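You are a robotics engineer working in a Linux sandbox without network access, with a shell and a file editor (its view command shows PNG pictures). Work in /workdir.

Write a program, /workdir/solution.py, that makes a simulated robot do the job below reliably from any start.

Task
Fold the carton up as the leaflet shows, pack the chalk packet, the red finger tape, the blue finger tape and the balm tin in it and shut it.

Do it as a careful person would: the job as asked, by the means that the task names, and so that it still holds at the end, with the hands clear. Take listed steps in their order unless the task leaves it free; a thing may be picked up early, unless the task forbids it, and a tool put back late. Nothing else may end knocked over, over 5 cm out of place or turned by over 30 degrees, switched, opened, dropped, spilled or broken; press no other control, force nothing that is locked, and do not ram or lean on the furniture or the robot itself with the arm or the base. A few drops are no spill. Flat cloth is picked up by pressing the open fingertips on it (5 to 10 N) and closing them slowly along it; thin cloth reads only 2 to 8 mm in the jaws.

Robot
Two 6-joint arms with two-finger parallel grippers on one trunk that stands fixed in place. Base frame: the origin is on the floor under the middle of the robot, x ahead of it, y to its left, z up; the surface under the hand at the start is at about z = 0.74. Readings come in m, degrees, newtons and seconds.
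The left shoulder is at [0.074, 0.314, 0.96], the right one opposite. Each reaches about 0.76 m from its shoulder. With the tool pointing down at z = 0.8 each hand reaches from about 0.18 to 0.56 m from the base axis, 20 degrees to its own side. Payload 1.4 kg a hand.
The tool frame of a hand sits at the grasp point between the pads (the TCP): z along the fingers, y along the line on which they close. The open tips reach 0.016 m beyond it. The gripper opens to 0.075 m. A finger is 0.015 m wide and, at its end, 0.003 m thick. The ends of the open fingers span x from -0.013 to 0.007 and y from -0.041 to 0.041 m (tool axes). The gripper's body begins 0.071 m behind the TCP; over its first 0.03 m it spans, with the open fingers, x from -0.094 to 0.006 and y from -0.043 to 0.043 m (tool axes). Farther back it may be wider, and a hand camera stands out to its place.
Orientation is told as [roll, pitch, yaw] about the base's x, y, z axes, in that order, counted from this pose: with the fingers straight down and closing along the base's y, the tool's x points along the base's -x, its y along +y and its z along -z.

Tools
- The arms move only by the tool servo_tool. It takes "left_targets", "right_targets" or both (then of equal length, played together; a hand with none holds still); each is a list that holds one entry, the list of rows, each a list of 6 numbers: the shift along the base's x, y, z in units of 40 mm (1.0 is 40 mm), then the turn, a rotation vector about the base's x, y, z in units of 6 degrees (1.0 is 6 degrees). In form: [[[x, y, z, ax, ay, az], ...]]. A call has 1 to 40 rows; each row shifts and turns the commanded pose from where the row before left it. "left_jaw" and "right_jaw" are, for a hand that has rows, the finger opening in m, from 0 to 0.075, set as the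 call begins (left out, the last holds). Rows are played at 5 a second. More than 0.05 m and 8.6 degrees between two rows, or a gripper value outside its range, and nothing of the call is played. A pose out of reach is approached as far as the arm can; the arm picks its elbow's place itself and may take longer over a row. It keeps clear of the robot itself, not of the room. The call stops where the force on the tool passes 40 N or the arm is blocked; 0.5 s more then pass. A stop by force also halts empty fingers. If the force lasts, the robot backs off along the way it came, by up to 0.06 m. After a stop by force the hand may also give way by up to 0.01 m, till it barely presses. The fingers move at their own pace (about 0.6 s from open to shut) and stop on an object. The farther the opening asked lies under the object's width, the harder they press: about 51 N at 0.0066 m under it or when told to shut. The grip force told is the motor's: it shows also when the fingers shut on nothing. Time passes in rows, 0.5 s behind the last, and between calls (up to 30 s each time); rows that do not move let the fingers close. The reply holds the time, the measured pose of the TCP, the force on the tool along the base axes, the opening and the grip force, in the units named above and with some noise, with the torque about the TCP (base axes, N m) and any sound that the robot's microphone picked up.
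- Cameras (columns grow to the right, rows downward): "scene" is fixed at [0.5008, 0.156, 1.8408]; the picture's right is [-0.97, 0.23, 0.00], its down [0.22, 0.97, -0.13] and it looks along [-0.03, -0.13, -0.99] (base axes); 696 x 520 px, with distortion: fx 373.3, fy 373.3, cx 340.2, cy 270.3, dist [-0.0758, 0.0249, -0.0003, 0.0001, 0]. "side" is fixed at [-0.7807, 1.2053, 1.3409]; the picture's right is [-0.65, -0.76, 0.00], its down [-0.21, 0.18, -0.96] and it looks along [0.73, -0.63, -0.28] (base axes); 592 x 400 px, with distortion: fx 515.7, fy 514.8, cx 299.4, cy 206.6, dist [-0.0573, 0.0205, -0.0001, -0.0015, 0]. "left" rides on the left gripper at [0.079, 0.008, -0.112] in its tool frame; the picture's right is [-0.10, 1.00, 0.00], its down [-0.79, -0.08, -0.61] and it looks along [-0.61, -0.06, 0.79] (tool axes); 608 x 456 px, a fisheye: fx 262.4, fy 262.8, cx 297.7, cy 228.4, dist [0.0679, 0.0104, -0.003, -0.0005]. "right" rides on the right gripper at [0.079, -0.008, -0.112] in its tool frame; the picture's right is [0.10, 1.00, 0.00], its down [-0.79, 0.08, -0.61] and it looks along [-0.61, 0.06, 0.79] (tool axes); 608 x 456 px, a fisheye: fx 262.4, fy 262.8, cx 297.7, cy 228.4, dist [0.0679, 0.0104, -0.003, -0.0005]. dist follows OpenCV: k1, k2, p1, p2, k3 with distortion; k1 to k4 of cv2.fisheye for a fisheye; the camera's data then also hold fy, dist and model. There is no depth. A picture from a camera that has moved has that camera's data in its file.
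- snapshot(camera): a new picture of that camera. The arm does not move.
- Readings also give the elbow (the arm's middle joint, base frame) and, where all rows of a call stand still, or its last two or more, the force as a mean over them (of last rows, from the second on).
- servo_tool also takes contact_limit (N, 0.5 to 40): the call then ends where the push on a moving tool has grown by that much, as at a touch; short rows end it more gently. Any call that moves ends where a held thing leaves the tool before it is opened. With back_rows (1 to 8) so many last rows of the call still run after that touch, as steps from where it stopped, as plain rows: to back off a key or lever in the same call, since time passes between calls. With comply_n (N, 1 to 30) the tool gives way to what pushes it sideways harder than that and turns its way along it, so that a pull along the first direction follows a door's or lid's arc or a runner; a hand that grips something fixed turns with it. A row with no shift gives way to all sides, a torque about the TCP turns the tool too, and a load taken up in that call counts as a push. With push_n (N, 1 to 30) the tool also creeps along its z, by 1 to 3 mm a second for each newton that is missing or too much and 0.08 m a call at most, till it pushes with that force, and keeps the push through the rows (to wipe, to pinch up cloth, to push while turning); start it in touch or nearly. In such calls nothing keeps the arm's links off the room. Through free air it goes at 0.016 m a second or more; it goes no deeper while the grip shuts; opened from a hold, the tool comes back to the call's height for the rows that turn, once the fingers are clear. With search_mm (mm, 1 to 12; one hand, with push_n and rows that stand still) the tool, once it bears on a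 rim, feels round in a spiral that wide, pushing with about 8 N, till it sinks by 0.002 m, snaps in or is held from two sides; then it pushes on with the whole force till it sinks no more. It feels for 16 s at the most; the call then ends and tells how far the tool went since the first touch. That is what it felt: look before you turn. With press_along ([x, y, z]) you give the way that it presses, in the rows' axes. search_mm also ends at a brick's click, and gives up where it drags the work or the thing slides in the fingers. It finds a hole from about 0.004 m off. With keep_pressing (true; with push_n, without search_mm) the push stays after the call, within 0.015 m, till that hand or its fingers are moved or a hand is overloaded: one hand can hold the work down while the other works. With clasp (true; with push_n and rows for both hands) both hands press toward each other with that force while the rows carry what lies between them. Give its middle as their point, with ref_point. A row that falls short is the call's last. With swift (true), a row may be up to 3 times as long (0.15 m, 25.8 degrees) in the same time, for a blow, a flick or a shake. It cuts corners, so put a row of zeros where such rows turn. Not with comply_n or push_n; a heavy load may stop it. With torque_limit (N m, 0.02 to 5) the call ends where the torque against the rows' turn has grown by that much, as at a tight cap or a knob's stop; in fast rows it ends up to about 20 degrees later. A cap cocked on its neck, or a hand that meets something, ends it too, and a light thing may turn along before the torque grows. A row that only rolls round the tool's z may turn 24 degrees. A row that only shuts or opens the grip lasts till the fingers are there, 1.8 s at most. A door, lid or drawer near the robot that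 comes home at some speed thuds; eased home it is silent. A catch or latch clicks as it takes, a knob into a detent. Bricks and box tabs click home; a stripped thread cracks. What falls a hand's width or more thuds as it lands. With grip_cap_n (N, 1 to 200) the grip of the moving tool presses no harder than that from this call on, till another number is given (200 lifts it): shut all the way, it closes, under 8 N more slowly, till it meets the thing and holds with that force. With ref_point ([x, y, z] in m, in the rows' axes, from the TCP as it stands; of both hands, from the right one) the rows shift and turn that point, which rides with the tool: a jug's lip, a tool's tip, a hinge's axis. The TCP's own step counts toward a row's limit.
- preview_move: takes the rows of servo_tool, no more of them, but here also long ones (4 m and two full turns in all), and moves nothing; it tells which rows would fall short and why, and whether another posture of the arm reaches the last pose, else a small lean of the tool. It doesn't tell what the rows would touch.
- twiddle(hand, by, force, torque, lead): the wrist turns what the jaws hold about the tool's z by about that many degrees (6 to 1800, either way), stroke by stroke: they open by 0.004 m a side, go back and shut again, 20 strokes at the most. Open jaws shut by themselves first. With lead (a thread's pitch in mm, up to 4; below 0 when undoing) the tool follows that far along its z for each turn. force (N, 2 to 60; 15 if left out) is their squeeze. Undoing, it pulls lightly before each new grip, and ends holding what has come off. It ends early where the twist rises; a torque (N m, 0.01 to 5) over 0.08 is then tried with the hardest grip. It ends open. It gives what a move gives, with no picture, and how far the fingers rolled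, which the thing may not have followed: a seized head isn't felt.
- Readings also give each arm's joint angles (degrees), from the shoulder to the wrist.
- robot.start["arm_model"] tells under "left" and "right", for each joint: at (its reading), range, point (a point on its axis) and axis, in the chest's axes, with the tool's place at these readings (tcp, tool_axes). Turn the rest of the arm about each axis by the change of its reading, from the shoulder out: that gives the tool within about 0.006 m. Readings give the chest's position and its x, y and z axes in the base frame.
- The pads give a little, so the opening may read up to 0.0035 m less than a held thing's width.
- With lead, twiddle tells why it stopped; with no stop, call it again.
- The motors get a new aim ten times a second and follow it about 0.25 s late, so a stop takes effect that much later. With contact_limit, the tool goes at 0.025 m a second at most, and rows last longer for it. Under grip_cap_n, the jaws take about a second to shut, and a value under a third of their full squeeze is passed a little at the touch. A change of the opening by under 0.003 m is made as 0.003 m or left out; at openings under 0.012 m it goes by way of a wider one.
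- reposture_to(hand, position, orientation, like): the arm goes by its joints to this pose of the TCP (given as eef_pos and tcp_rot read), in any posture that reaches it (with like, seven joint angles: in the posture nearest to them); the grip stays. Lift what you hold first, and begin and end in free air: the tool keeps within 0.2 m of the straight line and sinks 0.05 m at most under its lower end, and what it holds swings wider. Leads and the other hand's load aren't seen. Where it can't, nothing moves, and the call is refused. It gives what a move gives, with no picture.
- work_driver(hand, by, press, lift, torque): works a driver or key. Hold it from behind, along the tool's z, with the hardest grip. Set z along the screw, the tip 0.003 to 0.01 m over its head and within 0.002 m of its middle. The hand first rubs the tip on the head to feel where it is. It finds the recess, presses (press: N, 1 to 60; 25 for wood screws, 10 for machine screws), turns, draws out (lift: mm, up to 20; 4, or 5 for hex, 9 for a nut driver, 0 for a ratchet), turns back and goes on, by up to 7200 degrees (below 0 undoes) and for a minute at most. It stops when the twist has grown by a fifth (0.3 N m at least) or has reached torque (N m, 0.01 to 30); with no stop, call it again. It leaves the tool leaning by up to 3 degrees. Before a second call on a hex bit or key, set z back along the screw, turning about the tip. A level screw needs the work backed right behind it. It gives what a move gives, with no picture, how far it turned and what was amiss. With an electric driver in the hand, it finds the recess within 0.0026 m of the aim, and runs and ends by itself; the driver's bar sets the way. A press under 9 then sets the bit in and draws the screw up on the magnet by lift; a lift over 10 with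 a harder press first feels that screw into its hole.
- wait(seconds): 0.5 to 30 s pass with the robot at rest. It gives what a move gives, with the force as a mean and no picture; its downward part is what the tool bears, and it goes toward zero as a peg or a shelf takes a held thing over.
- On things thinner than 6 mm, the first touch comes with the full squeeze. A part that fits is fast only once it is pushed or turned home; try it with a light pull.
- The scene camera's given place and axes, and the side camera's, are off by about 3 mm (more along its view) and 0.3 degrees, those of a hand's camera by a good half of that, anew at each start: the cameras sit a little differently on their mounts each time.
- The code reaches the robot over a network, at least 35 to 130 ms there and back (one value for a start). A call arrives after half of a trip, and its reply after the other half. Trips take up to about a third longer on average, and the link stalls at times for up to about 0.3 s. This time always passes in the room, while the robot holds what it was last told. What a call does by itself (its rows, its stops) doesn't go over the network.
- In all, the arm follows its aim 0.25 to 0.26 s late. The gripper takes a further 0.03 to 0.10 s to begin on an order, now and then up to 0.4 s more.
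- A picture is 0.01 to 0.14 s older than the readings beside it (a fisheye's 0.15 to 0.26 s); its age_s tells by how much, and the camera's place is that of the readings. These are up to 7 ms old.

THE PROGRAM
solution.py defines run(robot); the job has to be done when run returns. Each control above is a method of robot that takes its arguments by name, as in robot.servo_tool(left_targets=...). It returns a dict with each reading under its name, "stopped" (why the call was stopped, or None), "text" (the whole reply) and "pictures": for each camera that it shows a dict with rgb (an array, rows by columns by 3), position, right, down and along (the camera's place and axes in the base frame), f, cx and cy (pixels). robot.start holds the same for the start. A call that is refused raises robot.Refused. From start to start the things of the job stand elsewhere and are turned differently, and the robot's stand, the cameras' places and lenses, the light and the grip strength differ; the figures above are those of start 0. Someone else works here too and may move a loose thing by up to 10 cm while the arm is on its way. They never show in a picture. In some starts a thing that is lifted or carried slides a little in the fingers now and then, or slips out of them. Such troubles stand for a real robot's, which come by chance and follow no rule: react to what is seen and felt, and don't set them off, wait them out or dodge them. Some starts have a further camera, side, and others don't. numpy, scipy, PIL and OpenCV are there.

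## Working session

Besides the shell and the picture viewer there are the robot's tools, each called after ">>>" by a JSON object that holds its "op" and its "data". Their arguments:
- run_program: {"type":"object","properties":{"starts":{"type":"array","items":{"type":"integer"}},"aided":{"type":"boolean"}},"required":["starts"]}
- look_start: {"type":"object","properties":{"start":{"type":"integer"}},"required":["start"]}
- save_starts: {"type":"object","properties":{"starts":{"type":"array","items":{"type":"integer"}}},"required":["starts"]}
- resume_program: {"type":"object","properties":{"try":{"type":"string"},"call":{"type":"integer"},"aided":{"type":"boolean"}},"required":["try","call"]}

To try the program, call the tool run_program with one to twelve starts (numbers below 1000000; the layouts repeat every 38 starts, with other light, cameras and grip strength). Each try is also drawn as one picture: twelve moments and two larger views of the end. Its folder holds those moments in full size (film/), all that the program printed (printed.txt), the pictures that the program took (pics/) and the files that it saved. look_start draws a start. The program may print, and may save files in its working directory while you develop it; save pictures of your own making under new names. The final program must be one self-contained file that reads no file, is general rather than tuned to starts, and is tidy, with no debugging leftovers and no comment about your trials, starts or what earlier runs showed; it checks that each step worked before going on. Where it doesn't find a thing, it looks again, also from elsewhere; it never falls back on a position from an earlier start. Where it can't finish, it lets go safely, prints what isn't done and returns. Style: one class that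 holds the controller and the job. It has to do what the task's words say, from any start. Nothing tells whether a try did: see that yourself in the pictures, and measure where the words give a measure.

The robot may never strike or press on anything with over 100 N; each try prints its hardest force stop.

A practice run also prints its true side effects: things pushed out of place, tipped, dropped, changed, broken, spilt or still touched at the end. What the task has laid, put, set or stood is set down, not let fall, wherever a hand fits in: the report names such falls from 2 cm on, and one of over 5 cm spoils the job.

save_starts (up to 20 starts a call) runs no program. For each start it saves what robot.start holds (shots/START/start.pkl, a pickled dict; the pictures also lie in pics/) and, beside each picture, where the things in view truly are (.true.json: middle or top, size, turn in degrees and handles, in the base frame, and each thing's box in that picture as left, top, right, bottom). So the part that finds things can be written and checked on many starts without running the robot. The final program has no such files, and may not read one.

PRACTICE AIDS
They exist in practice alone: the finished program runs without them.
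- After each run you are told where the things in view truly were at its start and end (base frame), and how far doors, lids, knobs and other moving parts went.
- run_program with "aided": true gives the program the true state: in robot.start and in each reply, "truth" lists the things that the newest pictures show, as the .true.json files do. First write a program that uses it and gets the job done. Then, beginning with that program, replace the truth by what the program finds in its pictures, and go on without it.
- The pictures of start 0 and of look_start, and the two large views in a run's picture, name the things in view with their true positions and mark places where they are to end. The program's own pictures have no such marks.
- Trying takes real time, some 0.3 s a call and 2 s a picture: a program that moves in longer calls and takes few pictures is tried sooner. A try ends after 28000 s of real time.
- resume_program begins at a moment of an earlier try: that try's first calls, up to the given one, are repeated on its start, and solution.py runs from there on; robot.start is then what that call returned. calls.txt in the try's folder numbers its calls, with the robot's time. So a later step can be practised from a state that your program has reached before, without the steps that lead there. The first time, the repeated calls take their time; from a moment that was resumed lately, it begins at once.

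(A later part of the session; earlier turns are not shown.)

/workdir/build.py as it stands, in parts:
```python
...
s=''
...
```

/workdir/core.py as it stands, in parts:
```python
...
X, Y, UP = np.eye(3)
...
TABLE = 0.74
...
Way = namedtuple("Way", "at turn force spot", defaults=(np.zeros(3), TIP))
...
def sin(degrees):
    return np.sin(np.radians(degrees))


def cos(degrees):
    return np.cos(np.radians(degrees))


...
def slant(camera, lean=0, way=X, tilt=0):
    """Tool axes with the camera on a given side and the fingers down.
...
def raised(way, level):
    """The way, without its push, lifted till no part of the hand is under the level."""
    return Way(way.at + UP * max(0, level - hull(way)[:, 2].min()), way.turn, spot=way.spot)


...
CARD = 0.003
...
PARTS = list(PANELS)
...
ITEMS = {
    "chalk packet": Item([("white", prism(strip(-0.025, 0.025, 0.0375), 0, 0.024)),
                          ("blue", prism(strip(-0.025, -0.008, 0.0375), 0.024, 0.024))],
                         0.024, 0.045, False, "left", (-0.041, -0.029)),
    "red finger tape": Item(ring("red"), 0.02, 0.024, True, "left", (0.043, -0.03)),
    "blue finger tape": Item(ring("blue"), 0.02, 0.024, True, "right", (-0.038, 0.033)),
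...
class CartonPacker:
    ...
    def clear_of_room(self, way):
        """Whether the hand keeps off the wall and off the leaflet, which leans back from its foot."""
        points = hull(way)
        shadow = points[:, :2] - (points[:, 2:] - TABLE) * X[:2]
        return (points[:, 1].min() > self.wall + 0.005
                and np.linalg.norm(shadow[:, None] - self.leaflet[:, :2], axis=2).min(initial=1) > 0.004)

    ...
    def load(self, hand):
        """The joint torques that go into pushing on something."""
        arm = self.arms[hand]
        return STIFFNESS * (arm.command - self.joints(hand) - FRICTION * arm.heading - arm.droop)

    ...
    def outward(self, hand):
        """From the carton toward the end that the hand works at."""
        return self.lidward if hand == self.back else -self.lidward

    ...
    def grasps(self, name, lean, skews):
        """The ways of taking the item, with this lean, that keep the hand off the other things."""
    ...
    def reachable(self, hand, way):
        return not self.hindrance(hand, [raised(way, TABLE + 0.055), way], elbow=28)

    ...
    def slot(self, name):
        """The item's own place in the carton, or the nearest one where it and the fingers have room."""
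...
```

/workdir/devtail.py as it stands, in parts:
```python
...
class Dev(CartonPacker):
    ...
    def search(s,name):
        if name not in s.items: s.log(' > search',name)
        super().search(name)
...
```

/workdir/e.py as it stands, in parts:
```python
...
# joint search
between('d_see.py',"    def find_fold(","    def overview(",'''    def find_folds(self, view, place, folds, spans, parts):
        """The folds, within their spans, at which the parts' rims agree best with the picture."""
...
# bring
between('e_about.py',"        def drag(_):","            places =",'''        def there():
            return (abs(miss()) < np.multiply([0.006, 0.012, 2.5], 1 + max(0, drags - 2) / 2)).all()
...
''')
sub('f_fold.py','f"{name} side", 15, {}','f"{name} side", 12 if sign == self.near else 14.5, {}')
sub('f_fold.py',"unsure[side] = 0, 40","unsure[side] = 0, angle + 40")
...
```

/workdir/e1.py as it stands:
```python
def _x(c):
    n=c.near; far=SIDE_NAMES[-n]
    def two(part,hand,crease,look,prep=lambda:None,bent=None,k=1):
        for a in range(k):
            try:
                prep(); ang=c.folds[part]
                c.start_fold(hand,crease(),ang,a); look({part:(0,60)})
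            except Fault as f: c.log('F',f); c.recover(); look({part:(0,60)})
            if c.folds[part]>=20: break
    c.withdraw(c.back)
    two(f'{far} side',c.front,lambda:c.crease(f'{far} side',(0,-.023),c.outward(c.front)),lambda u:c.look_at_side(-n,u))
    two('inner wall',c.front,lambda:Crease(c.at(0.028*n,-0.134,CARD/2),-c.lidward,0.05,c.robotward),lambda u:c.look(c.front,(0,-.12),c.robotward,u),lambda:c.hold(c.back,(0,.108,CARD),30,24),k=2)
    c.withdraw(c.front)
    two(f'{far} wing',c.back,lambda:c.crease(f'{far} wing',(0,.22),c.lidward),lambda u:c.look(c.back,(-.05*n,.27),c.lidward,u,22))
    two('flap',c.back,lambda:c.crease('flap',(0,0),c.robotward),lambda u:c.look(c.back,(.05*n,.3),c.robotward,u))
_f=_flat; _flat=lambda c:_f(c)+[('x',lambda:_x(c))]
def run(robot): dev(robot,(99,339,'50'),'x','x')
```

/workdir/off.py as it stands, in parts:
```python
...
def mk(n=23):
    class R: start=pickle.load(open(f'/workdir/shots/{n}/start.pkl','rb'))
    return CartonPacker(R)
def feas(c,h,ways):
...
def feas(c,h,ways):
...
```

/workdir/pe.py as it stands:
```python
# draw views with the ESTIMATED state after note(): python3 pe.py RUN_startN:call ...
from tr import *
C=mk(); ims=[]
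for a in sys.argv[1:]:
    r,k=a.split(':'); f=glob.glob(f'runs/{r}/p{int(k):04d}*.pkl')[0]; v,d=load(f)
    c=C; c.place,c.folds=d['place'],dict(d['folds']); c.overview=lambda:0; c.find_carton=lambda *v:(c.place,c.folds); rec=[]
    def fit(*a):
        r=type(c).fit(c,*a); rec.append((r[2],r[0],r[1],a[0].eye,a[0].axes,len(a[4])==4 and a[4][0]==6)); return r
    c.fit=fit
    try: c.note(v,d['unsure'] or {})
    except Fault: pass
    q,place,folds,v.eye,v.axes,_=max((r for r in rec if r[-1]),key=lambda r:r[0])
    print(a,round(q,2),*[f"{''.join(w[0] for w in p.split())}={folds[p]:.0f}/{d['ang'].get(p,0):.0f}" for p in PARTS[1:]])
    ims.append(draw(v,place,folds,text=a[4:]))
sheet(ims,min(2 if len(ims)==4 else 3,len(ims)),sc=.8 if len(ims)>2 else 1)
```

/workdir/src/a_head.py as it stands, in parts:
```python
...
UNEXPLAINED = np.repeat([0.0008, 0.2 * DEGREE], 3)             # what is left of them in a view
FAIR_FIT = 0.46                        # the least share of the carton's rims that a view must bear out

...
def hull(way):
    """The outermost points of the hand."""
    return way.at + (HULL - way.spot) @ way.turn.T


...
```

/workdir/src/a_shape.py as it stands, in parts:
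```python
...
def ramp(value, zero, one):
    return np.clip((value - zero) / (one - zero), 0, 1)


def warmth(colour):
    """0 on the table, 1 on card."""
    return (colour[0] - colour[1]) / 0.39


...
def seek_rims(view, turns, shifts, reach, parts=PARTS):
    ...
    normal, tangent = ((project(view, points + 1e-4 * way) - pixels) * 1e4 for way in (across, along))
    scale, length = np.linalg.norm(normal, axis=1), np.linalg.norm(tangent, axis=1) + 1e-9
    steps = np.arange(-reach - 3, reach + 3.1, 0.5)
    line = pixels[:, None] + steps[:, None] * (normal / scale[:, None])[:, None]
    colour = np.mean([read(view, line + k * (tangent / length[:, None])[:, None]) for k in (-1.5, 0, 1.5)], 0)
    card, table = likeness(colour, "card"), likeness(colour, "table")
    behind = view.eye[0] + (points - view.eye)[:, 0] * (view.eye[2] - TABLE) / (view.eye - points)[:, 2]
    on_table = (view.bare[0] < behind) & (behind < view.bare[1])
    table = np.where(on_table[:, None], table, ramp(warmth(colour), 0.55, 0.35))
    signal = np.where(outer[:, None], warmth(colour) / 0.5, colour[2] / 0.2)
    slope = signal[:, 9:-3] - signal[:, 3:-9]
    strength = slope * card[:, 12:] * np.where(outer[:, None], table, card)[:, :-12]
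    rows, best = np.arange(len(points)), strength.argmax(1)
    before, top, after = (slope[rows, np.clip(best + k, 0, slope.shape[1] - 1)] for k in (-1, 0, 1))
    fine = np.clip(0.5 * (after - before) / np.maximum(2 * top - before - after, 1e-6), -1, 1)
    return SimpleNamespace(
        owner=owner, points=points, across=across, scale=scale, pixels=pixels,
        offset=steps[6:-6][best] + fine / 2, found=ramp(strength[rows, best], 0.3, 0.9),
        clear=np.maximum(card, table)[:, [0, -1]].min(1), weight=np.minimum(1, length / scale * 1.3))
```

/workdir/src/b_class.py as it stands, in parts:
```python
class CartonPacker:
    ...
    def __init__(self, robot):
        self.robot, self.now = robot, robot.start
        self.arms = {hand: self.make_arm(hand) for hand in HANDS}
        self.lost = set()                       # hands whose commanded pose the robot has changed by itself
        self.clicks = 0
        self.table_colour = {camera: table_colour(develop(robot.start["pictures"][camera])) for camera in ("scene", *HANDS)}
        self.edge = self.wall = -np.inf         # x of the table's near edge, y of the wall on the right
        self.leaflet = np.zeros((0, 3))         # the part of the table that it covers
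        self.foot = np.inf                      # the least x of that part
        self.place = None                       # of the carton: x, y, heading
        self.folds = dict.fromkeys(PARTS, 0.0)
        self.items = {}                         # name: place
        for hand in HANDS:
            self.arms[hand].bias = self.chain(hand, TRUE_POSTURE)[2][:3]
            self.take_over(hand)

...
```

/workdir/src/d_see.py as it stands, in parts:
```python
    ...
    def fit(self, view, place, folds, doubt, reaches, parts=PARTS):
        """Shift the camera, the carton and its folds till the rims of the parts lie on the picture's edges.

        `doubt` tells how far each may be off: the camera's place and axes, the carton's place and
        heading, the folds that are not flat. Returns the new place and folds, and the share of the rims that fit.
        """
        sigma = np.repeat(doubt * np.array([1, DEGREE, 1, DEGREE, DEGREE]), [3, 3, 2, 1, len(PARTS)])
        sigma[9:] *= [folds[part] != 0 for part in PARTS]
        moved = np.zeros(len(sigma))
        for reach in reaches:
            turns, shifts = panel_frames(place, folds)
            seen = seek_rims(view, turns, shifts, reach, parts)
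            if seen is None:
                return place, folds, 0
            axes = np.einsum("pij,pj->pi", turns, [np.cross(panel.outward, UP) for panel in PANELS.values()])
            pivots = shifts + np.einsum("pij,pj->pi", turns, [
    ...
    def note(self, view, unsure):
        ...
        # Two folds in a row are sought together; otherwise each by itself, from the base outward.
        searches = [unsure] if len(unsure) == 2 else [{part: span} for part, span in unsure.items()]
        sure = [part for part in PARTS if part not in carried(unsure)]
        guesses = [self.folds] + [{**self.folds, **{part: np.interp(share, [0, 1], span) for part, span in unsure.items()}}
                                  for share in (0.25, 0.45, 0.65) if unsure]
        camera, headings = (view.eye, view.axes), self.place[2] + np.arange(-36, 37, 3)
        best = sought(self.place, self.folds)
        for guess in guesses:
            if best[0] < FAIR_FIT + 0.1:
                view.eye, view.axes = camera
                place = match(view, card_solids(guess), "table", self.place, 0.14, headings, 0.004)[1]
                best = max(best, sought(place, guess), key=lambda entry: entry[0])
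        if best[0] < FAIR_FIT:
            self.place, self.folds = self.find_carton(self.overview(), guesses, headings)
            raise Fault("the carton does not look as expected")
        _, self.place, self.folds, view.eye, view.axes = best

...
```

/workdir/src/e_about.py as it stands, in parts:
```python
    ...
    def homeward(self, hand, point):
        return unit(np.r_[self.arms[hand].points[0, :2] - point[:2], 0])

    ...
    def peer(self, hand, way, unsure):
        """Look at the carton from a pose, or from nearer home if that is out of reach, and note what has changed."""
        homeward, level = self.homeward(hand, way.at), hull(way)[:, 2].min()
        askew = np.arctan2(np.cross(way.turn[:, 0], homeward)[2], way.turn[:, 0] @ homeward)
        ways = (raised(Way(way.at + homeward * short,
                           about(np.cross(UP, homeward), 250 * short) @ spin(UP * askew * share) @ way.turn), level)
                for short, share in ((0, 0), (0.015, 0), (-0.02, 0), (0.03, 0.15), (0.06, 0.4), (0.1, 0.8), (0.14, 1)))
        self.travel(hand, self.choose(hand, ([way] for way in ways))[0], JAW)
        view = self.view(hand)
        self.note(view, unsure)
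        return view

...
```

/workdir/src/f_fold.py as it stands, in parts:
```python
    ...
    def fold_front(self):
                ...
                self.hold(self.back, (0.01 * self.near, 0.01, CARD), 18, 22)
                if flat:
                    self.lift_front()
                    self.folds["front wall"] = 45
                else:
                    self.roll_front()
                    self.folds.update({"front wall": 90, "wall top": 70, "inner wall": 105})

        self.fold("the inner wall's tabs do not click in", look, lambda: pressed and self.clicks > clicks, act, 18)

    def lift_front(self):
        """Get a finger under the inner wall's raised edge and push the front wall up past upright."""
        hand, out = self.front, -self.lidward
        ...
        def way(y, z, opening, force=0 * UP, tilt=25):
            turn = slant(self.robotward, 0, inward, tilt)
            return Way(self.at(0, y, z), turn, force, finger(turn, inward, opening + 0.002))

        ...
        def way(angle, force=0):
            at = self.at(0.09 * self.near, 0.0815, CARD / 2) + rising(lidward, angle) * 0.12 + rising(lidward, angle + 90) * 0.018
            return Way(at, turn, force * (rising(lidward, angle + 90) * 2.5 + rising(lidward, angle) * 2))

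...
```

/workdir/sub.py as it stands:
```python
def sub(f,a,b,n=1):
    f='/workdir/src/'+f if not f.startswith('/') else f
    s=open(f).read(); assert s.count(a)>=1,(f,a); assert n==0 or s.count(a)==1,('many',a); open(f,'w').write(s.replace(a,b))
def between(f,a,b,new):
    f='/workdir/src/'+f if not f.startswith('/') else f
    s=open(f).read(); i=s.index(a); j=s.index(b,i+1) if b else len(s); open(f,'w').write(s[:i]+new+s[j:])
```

```bash
cd /workdir && cat > ed.py <<'EOF'
from sub import *
sub('a_shape.py',"""    table = np.where(on_table[:, None], table, ramp(warmth(colour), 0.55, 0.35))
""","""    beyond = np.where(on_table[:, None], table, ramp(warmth(colour), 0.55, 0.35))
""")
sub('a_shape.py',"np.where(outer[:, None], table, card)[:, :-12]","np.where(outer[:, None], beyond, card)[:, :-12]")
sub('a_shape.py',"""        clear=np.maximum(card, table)[:, [0, -1]].min(1), weight""","""        clear=np.minimum(np.maximum(card, beyond)[:, 0], np.maximum(card, table)[:, -1]),
        weight""")
EOF
python3 ed.py; cat off.py | head -20; cp vq2.pkl vq2_old.pkl; cat > vq3.py <<'EOF'
import pickle,numpy as np
R=pickle.load(open('/workdir/vq2.pkl','rb'))
print(np.percentile([max(x['q'] for x in rec) for rec in R],[0.5,1,5,25,50]).round(2))
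for rec in R:
    b=max(x['q'] for x in rec)
    for i,r in enumerate(rec):
        if (r['q']==b and (b<.52 or r['e']>10 or r['eo'][0]>10)) or (r['pos']>10 or r['yaw']>3) and r['q']>.35:
            print(r['f'],i,f"q={r['q']:.2f} n={r['n']:.0f} dp={r['dp']:.0f} dy={r['dy']:.1f} | pos={r['pos']:.0f} yaw={r['yaw']:.0f} e={r['e']:.0f} eo={r['eo'][0]:.0f} {r['eo'][1]}",*[''.join(w[0] for w in p.split()) for p in r['u']], 'best=%.2f'%b)
EOF
time python3 vq2.py "099_*" "10[0-9]_*" "11[0-9]_*"; python3 vq3.py | head -120
```

```text
import pickle,sys
sys.path.insert(0,'/workdir')
from core import *
np.set_printoptions(precision=3,suppress=True,linewidth=200)
def mk(n=23):
    class R: start=pickle.load(open(f'/workdir/shots/{n}/start.pkl','rb'))
    return CartonPacker(R)
def feas(c,h,ways):
    q=c.posture(h,ways[0]); m=99; el=0; px=9
    for w in ways:
        if q is None: return None
        q=c.solve(h,w.at-w.turn@w.spot,w.turn,q)
        if q is None: return None
        L=c.arms[h].limits; m=min(m,np.degrees(np.minimum(q-L[:,0],L[:,1]-q))[[0,1,3,4,5]].min()); el=max(el,np.degrees(q[2]))
        p,R=c.chain(h,q)[:2]; px=min(px,*[(p+R@v)[0] for v in([-.044,.075,-.09],[-.044,-.075,-.09],[.1,0,-.12])])
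    return round(m),round(el),round(px,2)
def feas(c,h,ways):
    q=c.posture(h,ways[0]); m=99; el=999; px=9
    for w in ways:
        if q is None: return None
1321
[0.42 0.44 0.56 0.67 0.73]
099:39/p0947le 0 q=0.89 n=312 dp=4 dy=0.1 | pos=3 yaw=0 e=81 eo=6 wall top iw fw best=0.89
099:39/p1301le 0 q=0.75 n=475 dp=7 dy=0.1 | pos=7 yaw=0 e=0 eo=15 right side best=0.75
099:39/p1332le 0 q=0.72 n=465 dp=2 dy=0.3 | pos=5 yaw=0 e=0 eo=15 right side best=0.72
099:39/p1337le 0 q=0.72 n=465 dp=1 dy=0.0 | pos=6 yaw=0 e=0 eo=15 right side best=0.72
099:39/p1357le 0 q=0.71 n=414 dp=3 dy=0.2 | pos=8 yaw=0 e=0 eo=16 right side best=0.71
099:39/p1377le 0 q=0.70 n=437 dp=1 dy=0.0 | pos=7 yaw=0 e=0 eo=14 right side best=0.70
099:39/p1397le 0 q=0.72 n=424 dp=0 dy=0.0 | pos=7 yaw=0 e=0 eo=15 right side best=0.72
099:39/p1428le 0 q=0.74 n=465 dp=4 dy=0.3 | pos=6 yaw=1 e=0 eo=15 right side best=0.74
099:39/p1439ri 0 q=0.74 n=278 dp=5 dy=0.2 | pos=2 yaw=0 e=0 eo=16 right side best=0.74
099:39/p1475ri 0 q=0.73 n=269 dp=2 dy=0.4 | pos=4 yaw=0 e=0 eo=15 right side best=0.73
099:39/p1480ri 0 q=0.75 n=267 dp=0 dy=0.1 | pos=4 yaw=0 e=0 eo=16 right side best=0.75
099:39/p1520ri 0 q=0.77 n=273 dp=2 dy=0.1 | pos=4 yaw=0 e=0 eo=15 right side best=0.77
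099:39/p1531le 0 q=0.78 n=446 dp=3 dy=0.1 | pos=4 yaw=0 e=0 eo=14 right side best=0.78
099:39/p1701le 0 q=0.80 n=339 dp=1 dy=0.1 | pos=4 yaw=0 e=3 eo=23 flap bw l best=0.80
099:40/p0883le 0 q=0.70 n=305 dp=1 dy=0.2 | pos=6 yaw=0 e=4 eo=13 right side iw fw best=0.70
099:40/p1318le 0 q=0.74 n=582 dp=2 dy=0.2 | pos=3 yaw=1 e=0 eo=15 right side best=0.74
099:40/p1323le 0 q=0.74 n=586 dp=0 dy=0.0 | pos=3 yaw=1 e=0 eo=16 right side best=0.74
099:40/p1354le 0 q=0.74 n=580 dp=1 dy=0.1 | pos=3 yaw=1 e=0 eo=15 right side best=0.74
099:40/p1365ri 0 q=0.71 n=312 dp=5 dy=0.2 | pos=1 yaw=1 e=0 eo=18 right side best=0.71
099:40/p1401ri 0 q=0.68 n=318 dp=3 dy=0.3 | pos=2 yaw=0 e=0 eo=17 right side best=0.68
099:40/p1406ri 0 q=0.69 n=312 dp=0 dy=0.0 | pos=2 yaw=0 e=0 eo=17 right side best=0.69
099:40/p1446ri 0 q=0.69 n=316 dp=1 dy=0.0 | pos=2 yaw=0 e=0 eo=17 right side best=0.69
099:40/p1457le 0 q=0.78 n=414 dp=3 dy=0.2 | pos=4 yaw=1 e=0 eo=16 right side best=0.78
099:40/p1705le 0 q=0.81 n=331 dp=2 dy=0.1 | pos=5 yaw=1 e=20 eo=37 flap bw l best=0.81
099:40/p1724le 0 q=0.78 n=287 dp=0 dy=0.0 | pos=5 yaw=1 e=19 eo=38 flap bw l best=0.78
099:40/p1743le 0 q=0.81 n=324 dp=0 dy=0.0 | pos=5 yaw=1 e=19 eo=39 flap bw l best=0.81
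099:40/p1762le 0 q=0.74 n=326 dp=1 dy=0.1 | pos=4 yaw=1 e=1 eo=38 flap bw l best=0.74
099:41/p0543le 0 q=0.44 n=332 dp=2 dy=0.0 | pos=1 yaw=0 e=0 eo=5 left back ear best=0.44
099:41/p1274ri 0 q=0.80 n=294 dp=1 dy=0.1 | pos=1 yaw=0 e=4 eo=10 front wall rw best=0.80
099:41/p1294ri 0 q=0.78 n=283 dp=0 dy=0.0 | pos=1 yaw=0 e=5 eo=10 front wall rw best=0.78
099:41/p1322ri 0 q=0.82 n=301 dp=3 dy=0.2 | pos=2 yaw=0 e=4 eo=12 front wall rw best=0.82
099:41/p1926le 0 q=0.83 n=333 dp=2 dy=0.0 | pos=5 yaw=0 e=2 eo=23 flap bw l best=0.83
099:44/p1094ri 0 q=0.84 n=277 dp=3 dy=0.5 | pos=2 yaw=0 e=3 eo=12 front wall rw best=0.84
099:44/p1368ri 0 q=0.65 n=318 dp=5 dy=0.0 | pos=2 yaw=0 e=0 eo=16 right side best=0.65
099:44/p1404ri 0 q=0.67 n=319 dp=2 dy=0.4 | pos=1 yaw=0 e=0 eo=17 right side best=0.67
099:44/p1409ri 0 q=0.65 n=318 dp=0 dy=0.0 | pos=1 yaw=0 e=0 eo=17 right side best=0.65
099:44/p1447ri 0 q=0.65 n=311 dp=1 dy=0.1 | pos=2 yaw=0 e=0 eo=18 right side best=0.65
099:44/p1458le 0 q=0.81 n=468 dp=5 dy=0.4 | pos=3 yaw=0 e=0 eo=16 right side best=0.81
099:44/p1706le 0 q=0.81 n=327 dp=14 dy=0.2 | pos=5 yaw=0 e=3 eo=24 flap bw l best=0.81
099:45/p0970le 0 q=0.84 n=299 dp=1 dy=0.0 | pos=2 yaw=0 e=81 eo=7 wall top iw fw best=0.84
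099:45/p1736le 0 q=0.73 n=327 dp=13 dy=0.8 | pos=5 yaw=0 e=0 eo=33 flap bw l best=0.73
099:49/p0488le 1 q=0.09 n=416 dp=116 dy=11.2 | pos=54 yaw=12 e=0 eo=4 left side best=0.09
099:49/p0850le 0 q=0.52 n=365 dp=2 dy=0.3 | pos=1 yaw=1 e=0 eo=6 right back ear lfe best=0.52
099:49/p0850le 1 q=0.52 n=365 dp=2 dy=0.3 | pos=1 yaw=1 e=0 eo=6 right back ear lfe best=0.52
099:49/p0905le 0 q=0.48 n=441 dp=1 dy=0.6 | pos=0 yaw=1 e=0 eo=5 left back ear best=0.48
099:49/p0934le 0 q=0.44 n=480 dp=3 dy=0.6 | pos=3 yaw=0 e=8 eo=6 wall top iw best=0.44
099:49/p0986le 0 q=0.41 n=463 dp=3 dy=0.0 | pos=4 yaw=0 e=8 eo=9 left front ear iw best=0.41
099:49/p1003le 1 q=0.48 n=501 dp=3 dy=0.2 | pos=3 yaw=0 e=8 eo=6 wall top iw best=0.48
099:49/p1003le 2 q=0.48 n=501 dp=3 dy=0.2 | pos=3 yaw=0 e=8 eo=6 wall top iw best=0.48
099:49/p1003le 3 q=0.48 n=501 dp=3 dy=0.2 | pos=3 yaw=0 e=8 eo=6 wall top iw best=0.48
099:49/p1003le 4 q=0.48 n=501 dp=3 dy=0.2 | pos=3 yaw=0 e=8 eo=6 wall top iw best=0.48
099:49/p1059le 0 q=0.64 n=471 dp=3 dy=0.3 | pos=2 yaw=0 e=30 eo=34 wall top iw fw best=0.64
099:49/p1632ri 0 q=0.44 n=474 dp=3 dy=0.2 | pos=1 yaw=0 e=0 eo=7 wall top best=0.44
099:49/p1651ri 1 q=0.47 n=472 dp=5 dy=0.4 | pos=2 yaw=0 e=0 eo=7 wall top best=0.47
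099:49/p1679ri 0 q=0.42 n=443 dp=6 dy=0.1 | pos=8 yaw=0 e=0 eo=10 left side best=0.42
099:49/p1696ri 1 q=0.46 n=407 dp=12 dy=0.5 | pos=8 yaw=0 e=0 eo=10 left side best=0.46
099:49/p1733ri 0 q=0.39 n=513 dp=7 dy=0.1 | pos=1 yaw=0 e=0 eo=6 wall top best=0.39
099:49/p1786ri 1 q=0.48 n=397 dp=6 dy=0.5 | pos=6 yaw=1 e=0 eo=7 wall top best=0.48
099:49/p1791ri 1 q=0.40 n=464 dp=2 dy=0.2 | pos=8 yaw=0 e=0 eo=9 left side best=0.40
099:49/p1808ri 0 q=0.47 n=462 dp=4 dy=0.4 | pos=1 yaw=0 e=0 eo=11 right side best=0.47
099:49/p1844ri 0 q=0.50 n=444 dp=3 dy=0.3 | pos=3 yaw=1 e=0 eo=13 right side best=0.50
099:49/p1855le 0 q=0.69 n=452 dp=4 dy=0.2 | pos=4 yaw=0 e=0 eo=10 right side best=0.69
099:49/p2100le 1 q=0.75 n=379 dp=22 dy=0.2 | pos=3 yaw=0 e=2 eo=39 flap bw l best=0.75
099:50/p1084le 0 q=0.67 n=374 dp=1 dy=0.2 | pos=1 yaw=0 e=13 eo=9 wall top iw best=0.67
099:50/p1115le 0 q=0.66 n=373 dp=1 dy=0.2 | pos=1 yaw=0 e=14 eo=14 wall top iw best=0.66
099:50/p1146le 0 q=0.69 n=372 dp=1 dy=0.1 | pos=1 yaw=0 e=18 eo=17 wall top iw best=0.69
099:50/p1170le 0 q=0.70 n=322 dp=2 dy=0.0 | pos=2 yaw=0 e=18 eo=19 wall top iw fw best=0.70
099:50/p1209le 0 q=0.70 n=366 dp=4 dy=0.1 | pos=3 yaw=0 e=85 eo=6 right back ear iw fw best=0.70
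099:50/p2041le 0 q=0.75 n=321 dp=14 dy=0.4 | pos=3 yaw=0 e=1 eo=32 flap bw l best=0.75
099:57/p0497le 0 q=0.50 n=335 dp=3 dy=0.2 | pos=1 yaw=0 e=0 eo=2 left front ear best=0.50
099:57/p0959le 0 q=0.52 n=493 dp=1 dy=0.4 | pos=1 yaw=0 e=7 eo=6 wall top iw best=0.52
099:57/p0988le 0 q=0.51 n=445 dp=1 dy=0.3 | pos=1 yaw=0 e=7 eo=7 wall top iw best=0.51
099:57/p1012le 0 q=0.59 n=368 dp=3 dy=0.2 | pos=4 yaw=0 e=4 eo=10 right side iw fw best=0.59
099:57/p1048le 0 q=0.57 n=339 dp=8 dy=0.3 | pos=4 yaw=1 e=18 eo=15 wall top iw fw best=0.57
099:57/p1089le 0 q=0.65 n=375 dp=3 dy=0.2 | pos=1 yaw=0 e=85 eo=6 wall top iw fw best=0.65
099:60/p0480le 0 q=0.52 n=276 dp=3 dy=0.0 | pos=2 yaw=0 e=0 eo=3 left front ear best=0.52
099:60/p0480le 1 q=0.52 n=276 dp=3 dy=0.0 | pos=2 yaw=0 e=0 eo=3 left front ear best=0.52
099:60/p0910le 0 q=0.67 n=389 dp=1 dy=0.2 | pos=2 yaw=0 e=10 eo=10 wall top iw fw best=0.67
099:64/p0938le 0 q=0.84 n=282 dp=4 dy=0.2 | pos=2 yaw=1 e=81 eo=7 wall top iw fw best=0.84
099:64/p1769le 0 q=0.75 n=323 dp=15 dy=0.4 | pos=4 yaw=0 e=0 eo=35 flap bw l best=0.75
104:50/p0477le 0 q=0.60 n=294 dp=3 dy=0.5 | pos=4 yaw=0 e=10 eo=2 left front ear rs best=0.60
108:46/p1857le 0 q=0.71 n=331 dp=4 dy=0.0 | pos=4 yaw=0 e=1 eo=30 flap bw l best=0.71
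108:48/p0875le 0 q=0.69 n=408 dp=3 dy=0.0 | pos=3 yaw=0 e=4 eo=12 left front ear iw fw best=0.69
108:48/p0909le 0 q=0.78 n=365 dp=1 dy=0.2 | pos=4 yaw=0 e=26 eo=28 wall top iw fw best=0.78
108:48/p0959le 0 q=0.77 n=319 dp=3 dy=0.3 | pos=3 yaw=0 e=83 eo=11 left front ear iw fw best=0.77
108:48/p1721le 0 q=0.72 n=321 dp=14 dy=0.2 | pos=5 yaw=0 e=1 eo=30 flap bw l best=0.72
108:51/p0961ri 0 q=0.70 n=354 dp=9 dy=1.6 | pos=2 yaw=0 e=3 eo=11 front wall lw best=0.70
108:51/p1384ri 1 q=0.45 n=394 dp=1 dy=0.4 | pos=2 yaw=0 e=0 eo=9 wall top best=0.45
108:51/p1403ri 1 q=0.42 n=387 dp=2 dy=0.0 | pos=2 yaw=0 e=0 eo=9 wall top best=0.42
108:51/p1420ri 1 q=0.42 n=413 dp=2 dy=0.2 | pos=2 yaw=0 e=0 eo=9 wall top best=0.42
108:51/p1437ri 1 q=0.42 n=413 dp=1 dy=0.2 | pos=1 yaw=0 e=0 eo=9 wall top best=0.42
108:51/p1454ri 0 q=0.45 n=395 dp=1 dy=0.2 | pos=1 yaw=0 e=0 eo=9 wall top best=0.45
108:51/p1471ri 1 q=0.46 n=382 dp=1 dy=0.1 | pos=2 yaw=0 e=0 eo=9 wall top best=0.46
108:51/p1488ri 0 q=0.45 n=407 dp=1 dy=0.2 | pos=0 yaw=0 e=0 eo=9 wall top best=0.45
108:51/p1488ri 1 q=0.45 n=407 dp=1 dy=0.2 | pos=0 yaw=0 e=0 eo=9 wall top best=0.45
108:51/p1505ri 0 q=0.43 n=388 dp=2 dy=0.2 | pos=2 yaw=0 e=0 eo=9 wall top best=0.43
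108:51/p1522ri 0 q=0.43 n=425 dp=2 dy=0.1 | pos=2 yaw=0 e=0 eo=9 wall top best=0.43
108:51/p1522ri 1 q=0.43 n=425 dp=2 dy=0.1 | pos=2 yaw=0 e=0 eo=9 wall top best=0.43
108:52/p0989le 0 q=0.62 n=427 dp=3 dy=0.2 | pos=1 yaw=0 e=2 eo=10 left front ear iw best=0.62
108:52/p1010le 0 q=0.61 n=393 dp=3 dy=0.3 | pos=3 yaw=0 e=1 eo=10 left front ear iw best=0.61
108:52/p1073le 1 q=0.70 n=366 dp=4 dy=0.2 | pos=1 yaw=0 e=83 eo=4 wall top iw fw best=0.70
108:52/p1152ri 0 q=0.71 n=358 dp=8 dy=2.3 | pos=2 yaw=0 e=3 eo=11 front wall lw best=0.71
108:52/p1489le 0 q=0.73 n=520 dp=6 dy=0.2 | pos=5 yaw=0 e=0 eo=14 right side best=0.73
108:52/p1520le 0 q=0.75 n=521 dp=0 dy=0.3 | pos=5 yaw=0 e=0 eo=15 right side best=0.75
108:52/p1525le 0 q=0.74 n=523 dp=0 dy=0.1 | pos=5 yaw=1 e=0 eo=15 right side best=0.74
108:52/p1556le 0 q=0.75 n=508 dp=1 dy=0.0 | pos=5 yaw=1 e=0 eo=16 right side best=0.75
108:52/p1567ri 0 q=0.76 n=304 dp=6 dy=0.1 | pos=1 yaw=0 e=0 eo=13 right side best=0.76
108:52/p1606ri 0 q=0.70 n=313 dp=1 dy=0.4 | pos=1 yaw=0 e=0 eo=14 right side best=0.70
108:52/p1611ri 0 q=0.73 n=316 dp=1 dy=0.0 | pos=1 yaw=0 e=0 eo=15 right side best=0.73
108:52/p1654ri 0 q=0.74 n=309 dp=3 dy=0.4 | pos=4 yaw=0 e=0 eo=15 right side best=0.74
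108:52/p1697ri 0 q=0.74 n=310 dp=0 dy=0.0 | pos=4 yaw=0 e=0 eo=15 right side best=0.74
108:52/p1738ri 0 q=0.75 n=306 dp=1 dy=0.0 | pos=3 yaw=0 e=0 eo=14 right side best=0.75
108:52/p1779ri 0 q=0.74 n=310 dp=1 dy=0.0 | pos=3 yaw=0 e=0 eo=14 right side best=0.74
108:52/p1820ri 0 q=0.71 n=314 dp=0 dy=0.1 | pos=3 yaw=0 e=0 eo=14 right side best=0.71
108:52/p1861ri 0 q=0.74 n=315 dp=1 dy=0.1 | pos=4 yaw=1 e=0 eo=15 right side best=0.74
108:52/p1902ri 0 q=0.70 n=310 dp=1 dy=0.1 | pos=3 yaw=0 e=0 eo=14 right side best=0.70
108:52/p1943ri 0 q=0.72 n=308 dp=0 dy=0.0 | pos=3 yaw=0 e=0 eo=15 right side best=0.72
108:54/p1094le 0 q=0.81 n=322 dp=4 dy=0.1 | pos=1 yaw=0 e=89 eo=5 right side iw fw best=0.81
108:54/p1891le 0 q=0.73 n=312 dp=11 dy=0.5 | pos=4 yaw=0 e=0 eo=25 flap bw l best=0.73
real	5m6.200s
user	10m2.807s
sys	0m2.135s
```

```bash
cd /workdir && cat build.py | head -30; python3 build.py e1.py; sed -i "s/(b<.52 or r\['e'\]>10 or r\['eo'\]\[0\]>10)/(b<.52)/" vq3.py; time python3 vq2.py "099_start49" "108_start51" "099_start41" "099_start57" "11[345]_*"; python3 vq3.py | head -50
```

```text
# python3 build.py [experiment file]  -> solution.py (with dev tail when an experiment is given)
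import sys,glob
s=''
for f in sorted(glob.glob('/workdir/src/*.py')):
    t=open(f).read().strip('\n')
    s+=('' if not s else '\n\n' if t.startswith('    ') else '\n\n\n')+t
s+='\n'
open('/workdir/core.py','w').write(s)
if len(sys.argv)>1: s+='\n\n'+open('/workdir/devtail.py').read()+'\n'+open(sys.argv[1]).read()
open('/workdir/solution.py','w').write(s)
compile(s,'solution.py','exec')
286
[0.5  0.54 0.59 0.65 0.71]
099:49/p0488le 0 q=0.15 n=164 dp=9 dy=0.0 | pos=62 yaw=1 e=0 eo=4 left side best=0.15
099:49/p0986le 0 q=0.47 n=401 dp=3 dy=0.0 | pos=4 yaw=0 e=8 eo=9 left front ear iw best=0.47
real	0m59.998s
user	1m57.726s
sys	0m0.711s
```

```bash
cd /workdir && python3 pe.py 099_start49:986 099_start49:488 115_start50:400 099_start49:1733
```

```text
099_start49:986 0.47 fw=0/-0 wt=0/6 iw=23/15 bw=0/-0 l=0/0 f=0/0 rs=90/85 rfe=91/88 rbe=79/85 rw=0/0 ls=91/89 lfe=90/81 lbe=88/88 lw=0/0
099_start49:488 0.15 fw=0/0 wt=0/-0 iw=0/-0 bw=0/-0 l=0/-0 f=0/0 rs=0/0 rfe=0/0 rbe=0/0 rw=0/0 ls=89/85 lfe=-20/-17 lbe=-16/-16 lw=0/0
115_start50:400 0.53 fw=0/-0 wt=0/4 iw=12/9 bw=0/-0 l=0/0 f=0/0 rs=0/0 rfe=0/0 rbe=0/0 rw=0/0 ls=18/20 lfe=0/0 lbe=0/0 lw=0/0
099_start49:1733 0.66 fw=89/89 wt=96/90 iw=85/90 bw=33/34 l=0/-1 f=48/50 rs=93/90 rfe=90/90 rbe=90/85 rw=92/90 ls=93/90 lfe=89/90 lbe=87/88 lw=102/99
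```

View /workdir/m1.png

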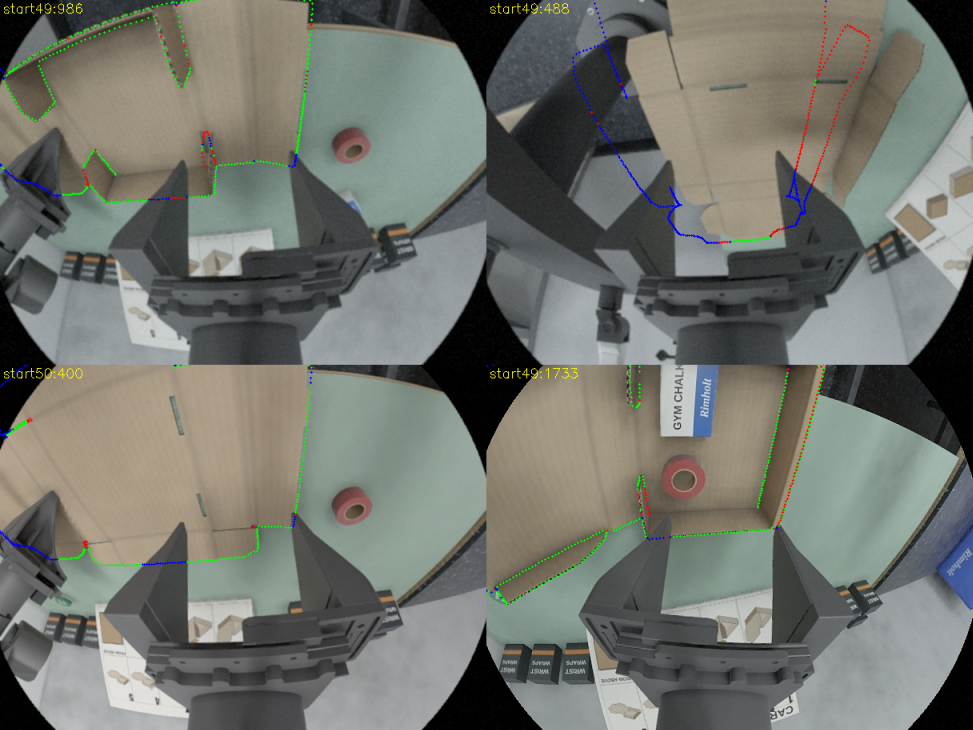

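```bash
cd /workdir && cat > ed.py <<'EOF'
from sub import *
sub('a_head.py',"FAIR_FIT = 0.46 ","FAIR_FIT = 0.43 ")
sub('d_see.py',"best[0] < FAIR_FIT + 0.1:","best[0] < FAIR_FIT + 0.14:")
sub('d_see.py',"the folds that are not flat. Returns","the folds that are neither flat nor locked. Returns")
sub('d_see.py',"[folds[part] != 0 for part in PARTS]","[folds[part] != 0 and part not in self.locked for part in PARTS]")
sub('b_class.py',"""        self.items = {} ""","""        self.locked = []                        # parts that the clicked tabs hold square
        self.misses = 0                         # looks in a row that did not show the carton as expected
        self.items = {} """)
sub('d_see.py',"""        if best[0] < FAIR_FIT:
            self.place""","""        self.misses = self.misses + 1 if best[0] < FAIR_FIT else 0
        if self.misses:
            self.place""")
sub('e_about.py',"""        homeward, level = self.homeward(hand, way.at), hull(way)[:, 2].min()
""","""        homeward, level = self.homeward(hand, way.at), hull(way)[:, 2].min() + 0.025 * (self.misses % 3)
""")
sub('f_fold.py',"""lambda: pressed and self.clicks > clicks, act, 18)
""","""lambda: pressed and self.clicks > clicks, act, 18)
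        self.locked = [part for part in PARTS if re.search("front|top|inner|side", part)]
        self.folds.update(dict.fromkeys(self.locked, 90.0))
""")
EOF
python3 ed.py; cat devtail.py; grep -n "####" runs/108_start52/log.txt | tail -5
```

```text
import pickle, os, glob, traceback, time as _time
np.set_printoptions(precision=3,suppress=True,linewidth=200)
def _name(n): return n[7:].replace('lid flap','flap').replace('lid wing','wing')
def _ab(n): return ''.join(w[0] for w in n.split())
_SKIP=('robot','f','inside')
class Dev(CartonPacker):
    """Logs, saves pictures and states; the truth (if aided) is only logged."""
    def __init__(s,robot,res=None):
        s.f=open('log.txt','w'); s.k=0; s.truth=[]; s.ang={}; s.tplace=None; s.off=np.zeros(2); s.t0=_time.time(); s.stage=''
        if res:
            d=glob.glob(f'/workdir/runs/{res[0]:03d}_start{res[2]}')[0]; s.__dict__.update(pickle.load(open(glob.glob(f'{d}/st_{res[1]:04d}*.pkl')[0],'rb'))); s.robot=robot; s.t0=_time.time()
            if hasattr(s,'far_bench'): s.plan_work(); del s.far_bench
            for h,A in s.arms.items():
                if not hasattr(A,'bias'): A.bias=s.chain(h,TRUE_POSTURE)[2][:3]; A.error[10:13]+=A.bias@A.error[:6]; A.press=26
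        else: super().__init__(robot)
    def log(s,*a): print(s.k,*a,file=s.f,flush=True)
    def mark(s,name):
        s.log('####',name,f"t={s.now['time']:.0f} real={_time.time()-s.t0:.0f}"); pickle.dump({k:v for k,v in vars(s).items() if k not in _SKIP},open(f'st_{s.k:04d}.pkl','wb'))
    def call(s,control,**a):
        s.k+=1; r=super().call(control,**a)
        if control=='preview_move':
            if 'would fall' in r['text']: s.short=' '.join(r['text'].split())[:200]; print(s.k,s.short,file=open('short.txt','a'))
        else: print(s.k,control,r['text'],file=open('texts.txt','a'))
        if r.get('stopped'): s.log('!! STOP',r['stopped'])
        for l in re.findall('heard:.*',r['text']): s.log('   SOUND',l)
        if control=='snapshot':
            c=a['camera']; s.file=f'p{s.k:04d}{c[:2]}'; cv2.imwrite(s.file+'.png',r['pictures'][c]['rgb'][...,::-1]); s.truth=r.get('truth') or []
            s.pic={k:v for k,v in r['pictures'][c].items() if k!='rgb'}
            s.ang.update({_name(t['name']):t['now'] for t in s.truth if 'now' in t})
            for t in s.truth:
                if t['name']=='carton': s.tplace=np.r_[t['centre'][:2],t['yaw']]; s.ttilt=t['tilt']
        return r
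    def view(s,camera):
        v=super().view(camera)
        pickle.dump(dict(c=camera,view={k:x for k,x in vars(v).items() if k!='colour'},table=s.table_colour[camera],seed=1,truth=s.truth,ang=s.ang,tplace=s.tplace,place=s.place,folds=s.folds,items=s.items,
            q=s.joints(camera)-FLEX*s.load(camera) if camera in HANDS else None,pose=s.pose(camera) if camera in HANDS else None),open(s.file+'.pkl','wb'))
        return v
    def fit(s,*a,**k):
        r=super().fit(*a,**k); s.quality=0,r[2]; return r
    def note(s,view,unsure):
        pickle.dump(unsure,open(s.file+'.uns','wb'))
        try: super().note(view,unsure)
        finally:
            o=f'  {s.file[-2:]} {s.place[:2].round(3)} {s.place[2]:.1f} q={s.quality[1]:.2f}'
            if s.tplace is not None: o+=f' e={np.r_[(s.place[:2]-s.tplace[:2]-s.off)*1e3,wrap(s.place[2]-s.tplace[2])].round(1)}'+(f' TILT{s.ttilt}' if s.ttilt>1 else '')
            seen={_name(t['name']) for t in s.truth if 'now' in t}
            s.log(o,*[f"{_ab(p)}={s.folds[p]:.0f}"+(f'/{s.ang[p]:.0f}' if p in seen else '') for p in PARTS if p in unsure or p in seen and abs(s.ang[p]-s.folds[p])>5])
    def survey(s):
        super().survey()
        if s.tplace is not None: s.off=s.place[:2]-s.tplace[:2]
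        s.log('survey',s.place,'off',s.off*1e3,f'edge {s.edge:.3f} wall {s.wall:.3f}',{k[:4]:v.round(2) for k,v in s.items.items()})
    def plan_work(s):
        super().plan_work(); s.log(f'foot {s.foot:.3f} bench',s.bench,s.first_bench)
    def calibrate(s,hand,sp):
        r=super().calibrate(hand,sp); s.log('calibrated',hand,r,np.degrees(s.arms[hand].error[:6]).round(1),(s.arms[hand].error[[10,11,12,17,18,19]]*1e3).round(1)); return r
    def find_item(s,view,name,*a):
        r=super().find_item(view,name,*a); e=''
        T=[t for t in s.truth if t['name'] in name]
        if T and r[1] is not None:
            t=min(T,key=lambda t:np.linalg.norm(t['centre'][:2]-r[1][:2])); e=f"e={((r[1][:2]-t['centre'][:2]-s.off)*1e3).round()} z={t['centre'][2]} tilt={t['tilt']}"
        if view.fisheye: s.log('   item',name[:4],f'{r[0]:.2f}',r[1],e)
        return r
    def recover(s):
        import sys; x=sys.exc_info()[1]
        if x: s.log('!! FAULT',repr(x),[(f.name,f.lineno) for f in traceback.extract_tb(x.__traceback__)][1:],getattr(s,'short','') if 'short' in str(x) or 'too ' in str(x) else '')
        super().recover()
    def steps(s):
        def logged(f):
            try: f()
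            except Exception as x: s.log('EXC',[(f.name,f.lineno) for f in traceback.extract_tb(x.__traceback__)],repr(x)); raise
        return [(n,lambda f=f:logged(f)) for n,f in super().steps()]
    def search(s,name):
        if name not in s.items: s.log(' > search',name)
        super().search(name)
    def play(s,plans,*a,**k):
        super().play(plans,*a,**k)
        for h in plans:
            A=s.arms[h]; print(s.k,h[0],int(A.force.any()),*np.degrees(A.goal-s.joints(h)).round(2),*A.heading.round(1),*np.degrees(A.goal).round(),*np.degrees(A.goal-(plans[h][-2][:6] if len(plans[h])>1 else A.goal)).round(2),file=open('joints.txt','a'))
            t=s.arms[h].spot; w=s.aim(h,t); p=s.place_of(h,t); q=p
            if s.place is not None: q=about(UP,-s.place[2])@(p-np.r_[s.place[:2],TABLE])
            print(s.k,h[0],(q*1e3).round(),'err',((p-w.at)*1e3).round(1),'dr',np.degrees(between(w.turn,s.pose(h)[1])).round(),'F',s.push(h,t).round(),'w',round(s.width(h)*1e3,1),'g',s.now[h+'_gripper_force'],file=open('moves.txt','a'))
        import sys; f=sys._getframe(1); names=[]
        while f: names.append(f.f_code.co_name); f=f.f_back
        if s.truth and set(names)&set(PEEK) and 'travel' not in names and 'rise' not in names:
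            s.peek(PEEK[(set(names)&set(PEEK)).pop()])
    def peek(s,parts):
        seen=set(); keep=s.file
        for cam in 'scene',s.back,s.front:
            if not set(parts)<=seen: s.call('snapshot',camera=cam); seen|={_name(t['name']) for t in s.truth if 'now' in t}
        s.file=keep; s.log('      ~',*[f"{_ab(p)}={s.ang[p]:.0f}" for p in parts if p in seen],f'tilt{s.ttilt}' if s.ttilt>1 else '')
PEEK={'close_lid':['back wall','lid','flap','left wing','right wing']}
def _traced(name,marks):
    def f(s,*a,**k):
        if marks: s.mark(name+' '+' '.join(str(x) for x in a if isinstance(x,(str,int))))
        else: s.log(' >',name,*[x if isinstance(x,str) else round(float(x),3) for x in a if isinstance(x,(str,int,float))])
        return getattr(CartonPacker,name)(s,*a,**k)
    setattr(Dev,name,f)
for _n in 'make_room bring fold_side fold_ear right_side fold_front crease_wing crease_flap fold_back pack_item shut'.split(): _traced(_n,True)
for _n in 'start_fold swing start_ear squeeze_ear lift_front roll_front press_wall_top lift_lid push_back_wall set_aside draw_near carry close_lid press_lid'.split(): _traced(_n,False)
def _flat(c):
    n=lambda:c.near
    return [('get_bearings',c.get_bearings),('make_room',c.make_room),('far',lambda:c.fold_side(-n())),('bring',lambda:c.bring(max(c.bench[0],c.edge+.114))),('near',lambda:c.fold_side(n())),
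      ('be1',lambda:(c.bring_back(),c.withdraw(c.front),c.fold_ear(c.back,n()))),('be2',lambda:c.fold_ear(c.back,-n())),('fe1',lambda:(c.withdraw(c.back),c.fold_ear(c.front,n()))),('fe2',lambda:c.fold_ear(c.front,-n())),
      ('rs1',lambda:c.right_side(-n())),('rs2',lambda:c.right_side(n())),('front',c.fold_front),('w1',lambda:c.crease_wing(-n())),('w2',lambda:c.crease_wing(n())),('flap',lambda:(c.bring_back(),c.crease_flap())),('back',c.fold_back)]+[(k[:4].strip(),lambda k=k:c.pack_item(k)) for k in ITEMS]+[('shut',c.shut)]
def dev(robot,res=None,first=None,last=None):
    c=Dev(robot,res)
    try:
        if not first and not last: c.work()
        else:
            L=_flat(c); names=[k for k,_ in L]
            for k,f in L[names.index(first or names[0]):names.index(last or names[-1])+1]: f()
        c.mark('end')
    except Exception as x: c.log('EXC',[(f.name,f.lineno) for f in traceback.extract_tb(x.__traceback__)],repr(x))
    c.call('snapshot',camera='scene'); c.log('truth',{_ab(k):round(v) for k,v in c.ang.items()})
132:1476 #### pack_item chalk packet t=1616 real=2464
139:1520 #### pack_item red finger tape t=1665 real=2521
146:1556 #### pack_item blue finger tape t=1703 real=2559
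153:1606 #### pack_item balm tin t=1760 real=2611
198:1956 #### end t=2105 real=2916
```

```bash
cd /workdir && python3 - <<'EOF'
from sub import *
sub('/workdir/devtail.py',"            if hasattr(s,'far_bench')","            s.misses=0; s.__dict__.setdefault('locked',[])\n            if hasattr(s,'far_bench')")
EOF
sed -n 153,170p runs/108_start52/log.txt | cut -c1-150; head -3 runs/108_start52/log.txt | cut -c1-250; awk '$1>1606 && $1<1660' runs/108_start52/short.txt | cut -c1-200 | head; python3 build.py e1.py; cat > t1.py <<'EOF'
from off import *
c=mk(14)
c.__dict__.update(pickle.load(open('runs/108_start52/st_1606.pkl','rb')))
c.call=lambda *a,**k:{'text':''}
print(c.place,c.wall,c.items,c.front,c.back,c.near, c.bench)
name='balm tin'; item,hand=ITEMS[name],ITEMS[name].hand
c.items[name]=np.array([.58,-.297,0])
for lean,swerve in product((8,17,26),(0,25)):
    camera=c.outward(hand)*cos(swerve)+c.robotward*sin(swerve)
    put=Way(c.slot(name)+(.005+CARD)*UP,slant(camera,lean))
    G=c.grasps(name,lean,[0])
    print(lean,swerve,len(G),[c.reachable(hand,w) for w in G],c.reachable(hand,put),c.clear_of_room(put),feas(c,hand,[raised(put,TABLE+.055),put]),put.at)
EOF
python3 t1.py
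```

```text
1606 #### pack_item balm tin t=1760 real=2611
1611   ri [0.422 0.106] 179.1 q=0.73 e=[-1.4 -0.2  0.1] rs=105/90
1611    item balm 0.00 None 
1620    item balm 0.82 [ 0.579 -0.3    0.   ] e=[-2. -4.] z=0.75 tilt=0
1624  > set_aside balm tin
1626  > carry balm tin
1654   ri [0.42  0.108] 179.4 q=0.74 e=[-3.5  1.4  0.4] rs=104/90
1654    item balm 0.00 None 
1663    item balm 0.82 [ 0.584 -0.3    0.   ] e=[-1. -3.] z=0.75 tilt=0
1667  > set_aside balm tin
1669  > carry balm tin
1697   ri [0.42  0.107] 179.4 q=0.74 e=[-3.5  1.1  0.4] rs=105/90
1697    item balm 0.00 None 
1706    item balm 0.81 [ 0.583 -0.3    0.   ] e=[-1. -3.] z=0.75 tilt=0
1710  > set_aside balm tin
1712  > carry balm tin
1738   ri [0.421 0.108] 179.5 q=0.75 e=[-2.5  1.3  0.5] rs=104/90
1738    item balm 0.00 None 
8 survey [  0.466   0.162 162.361] off [-3.136  0.361] edge 0.295 wall -0.450 {'chal': array([  0.55,   0.44, 298.  ]), 'red ': array([0.36, 0.48, 0.  ]), 'blue': array([ 0.44, -0.23,  0.  ]), 'balm': array([ 0.6 , -0.22,  0.  ])}
8 foot 0.685 bench [  0.41    0.085 180.   ] [  0.385   0.085 180.   ]
128 calibrated left True [-0.9 -0.3  0.8  1.4 -3.2  1.4] [-3.1 -0.6 -2.5 -0.3 -1.2 -0.3]
[  0.423   0.106 179.064] -0.44999999999999973 {'chalk packet': array([  0.38 ,   0.072, 180.   ]), 'red finger tape': array([0.471, 0.069, 0.   ]), 'balm tin': array([  0.58 ,  -0.3  , 180.012]), 'blue finger tape': array([0.39 , 0.148, 0.   ])} left right 1 [  0.41    0.085 180.   ]
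8 0 7 [False, False, False, False, False, False, False] False True None [0.462 0.138 0.748]
8 25 7 [False, False, False, False, False, False, False] False True None [0.462 0.138 0.748]
17 0 7 [True, True, True, True, True, False, False] False True None [0.462 0.138 0.748]
17 25 7 [True, True, True, True, True, False, False] False True None [0.462 0.138 0.748]
26 0 7 [True, True, True, True, True, False, False] False True None [0.462 0.138 0.748]
26 25 7 [True, True, True, True, True, False, False] False True 38,31,0.39 [0.462 0.138 0.748]awk: fatal: cannot open file `runs/108_start52/short.txt' for reading: No such file or directory
```

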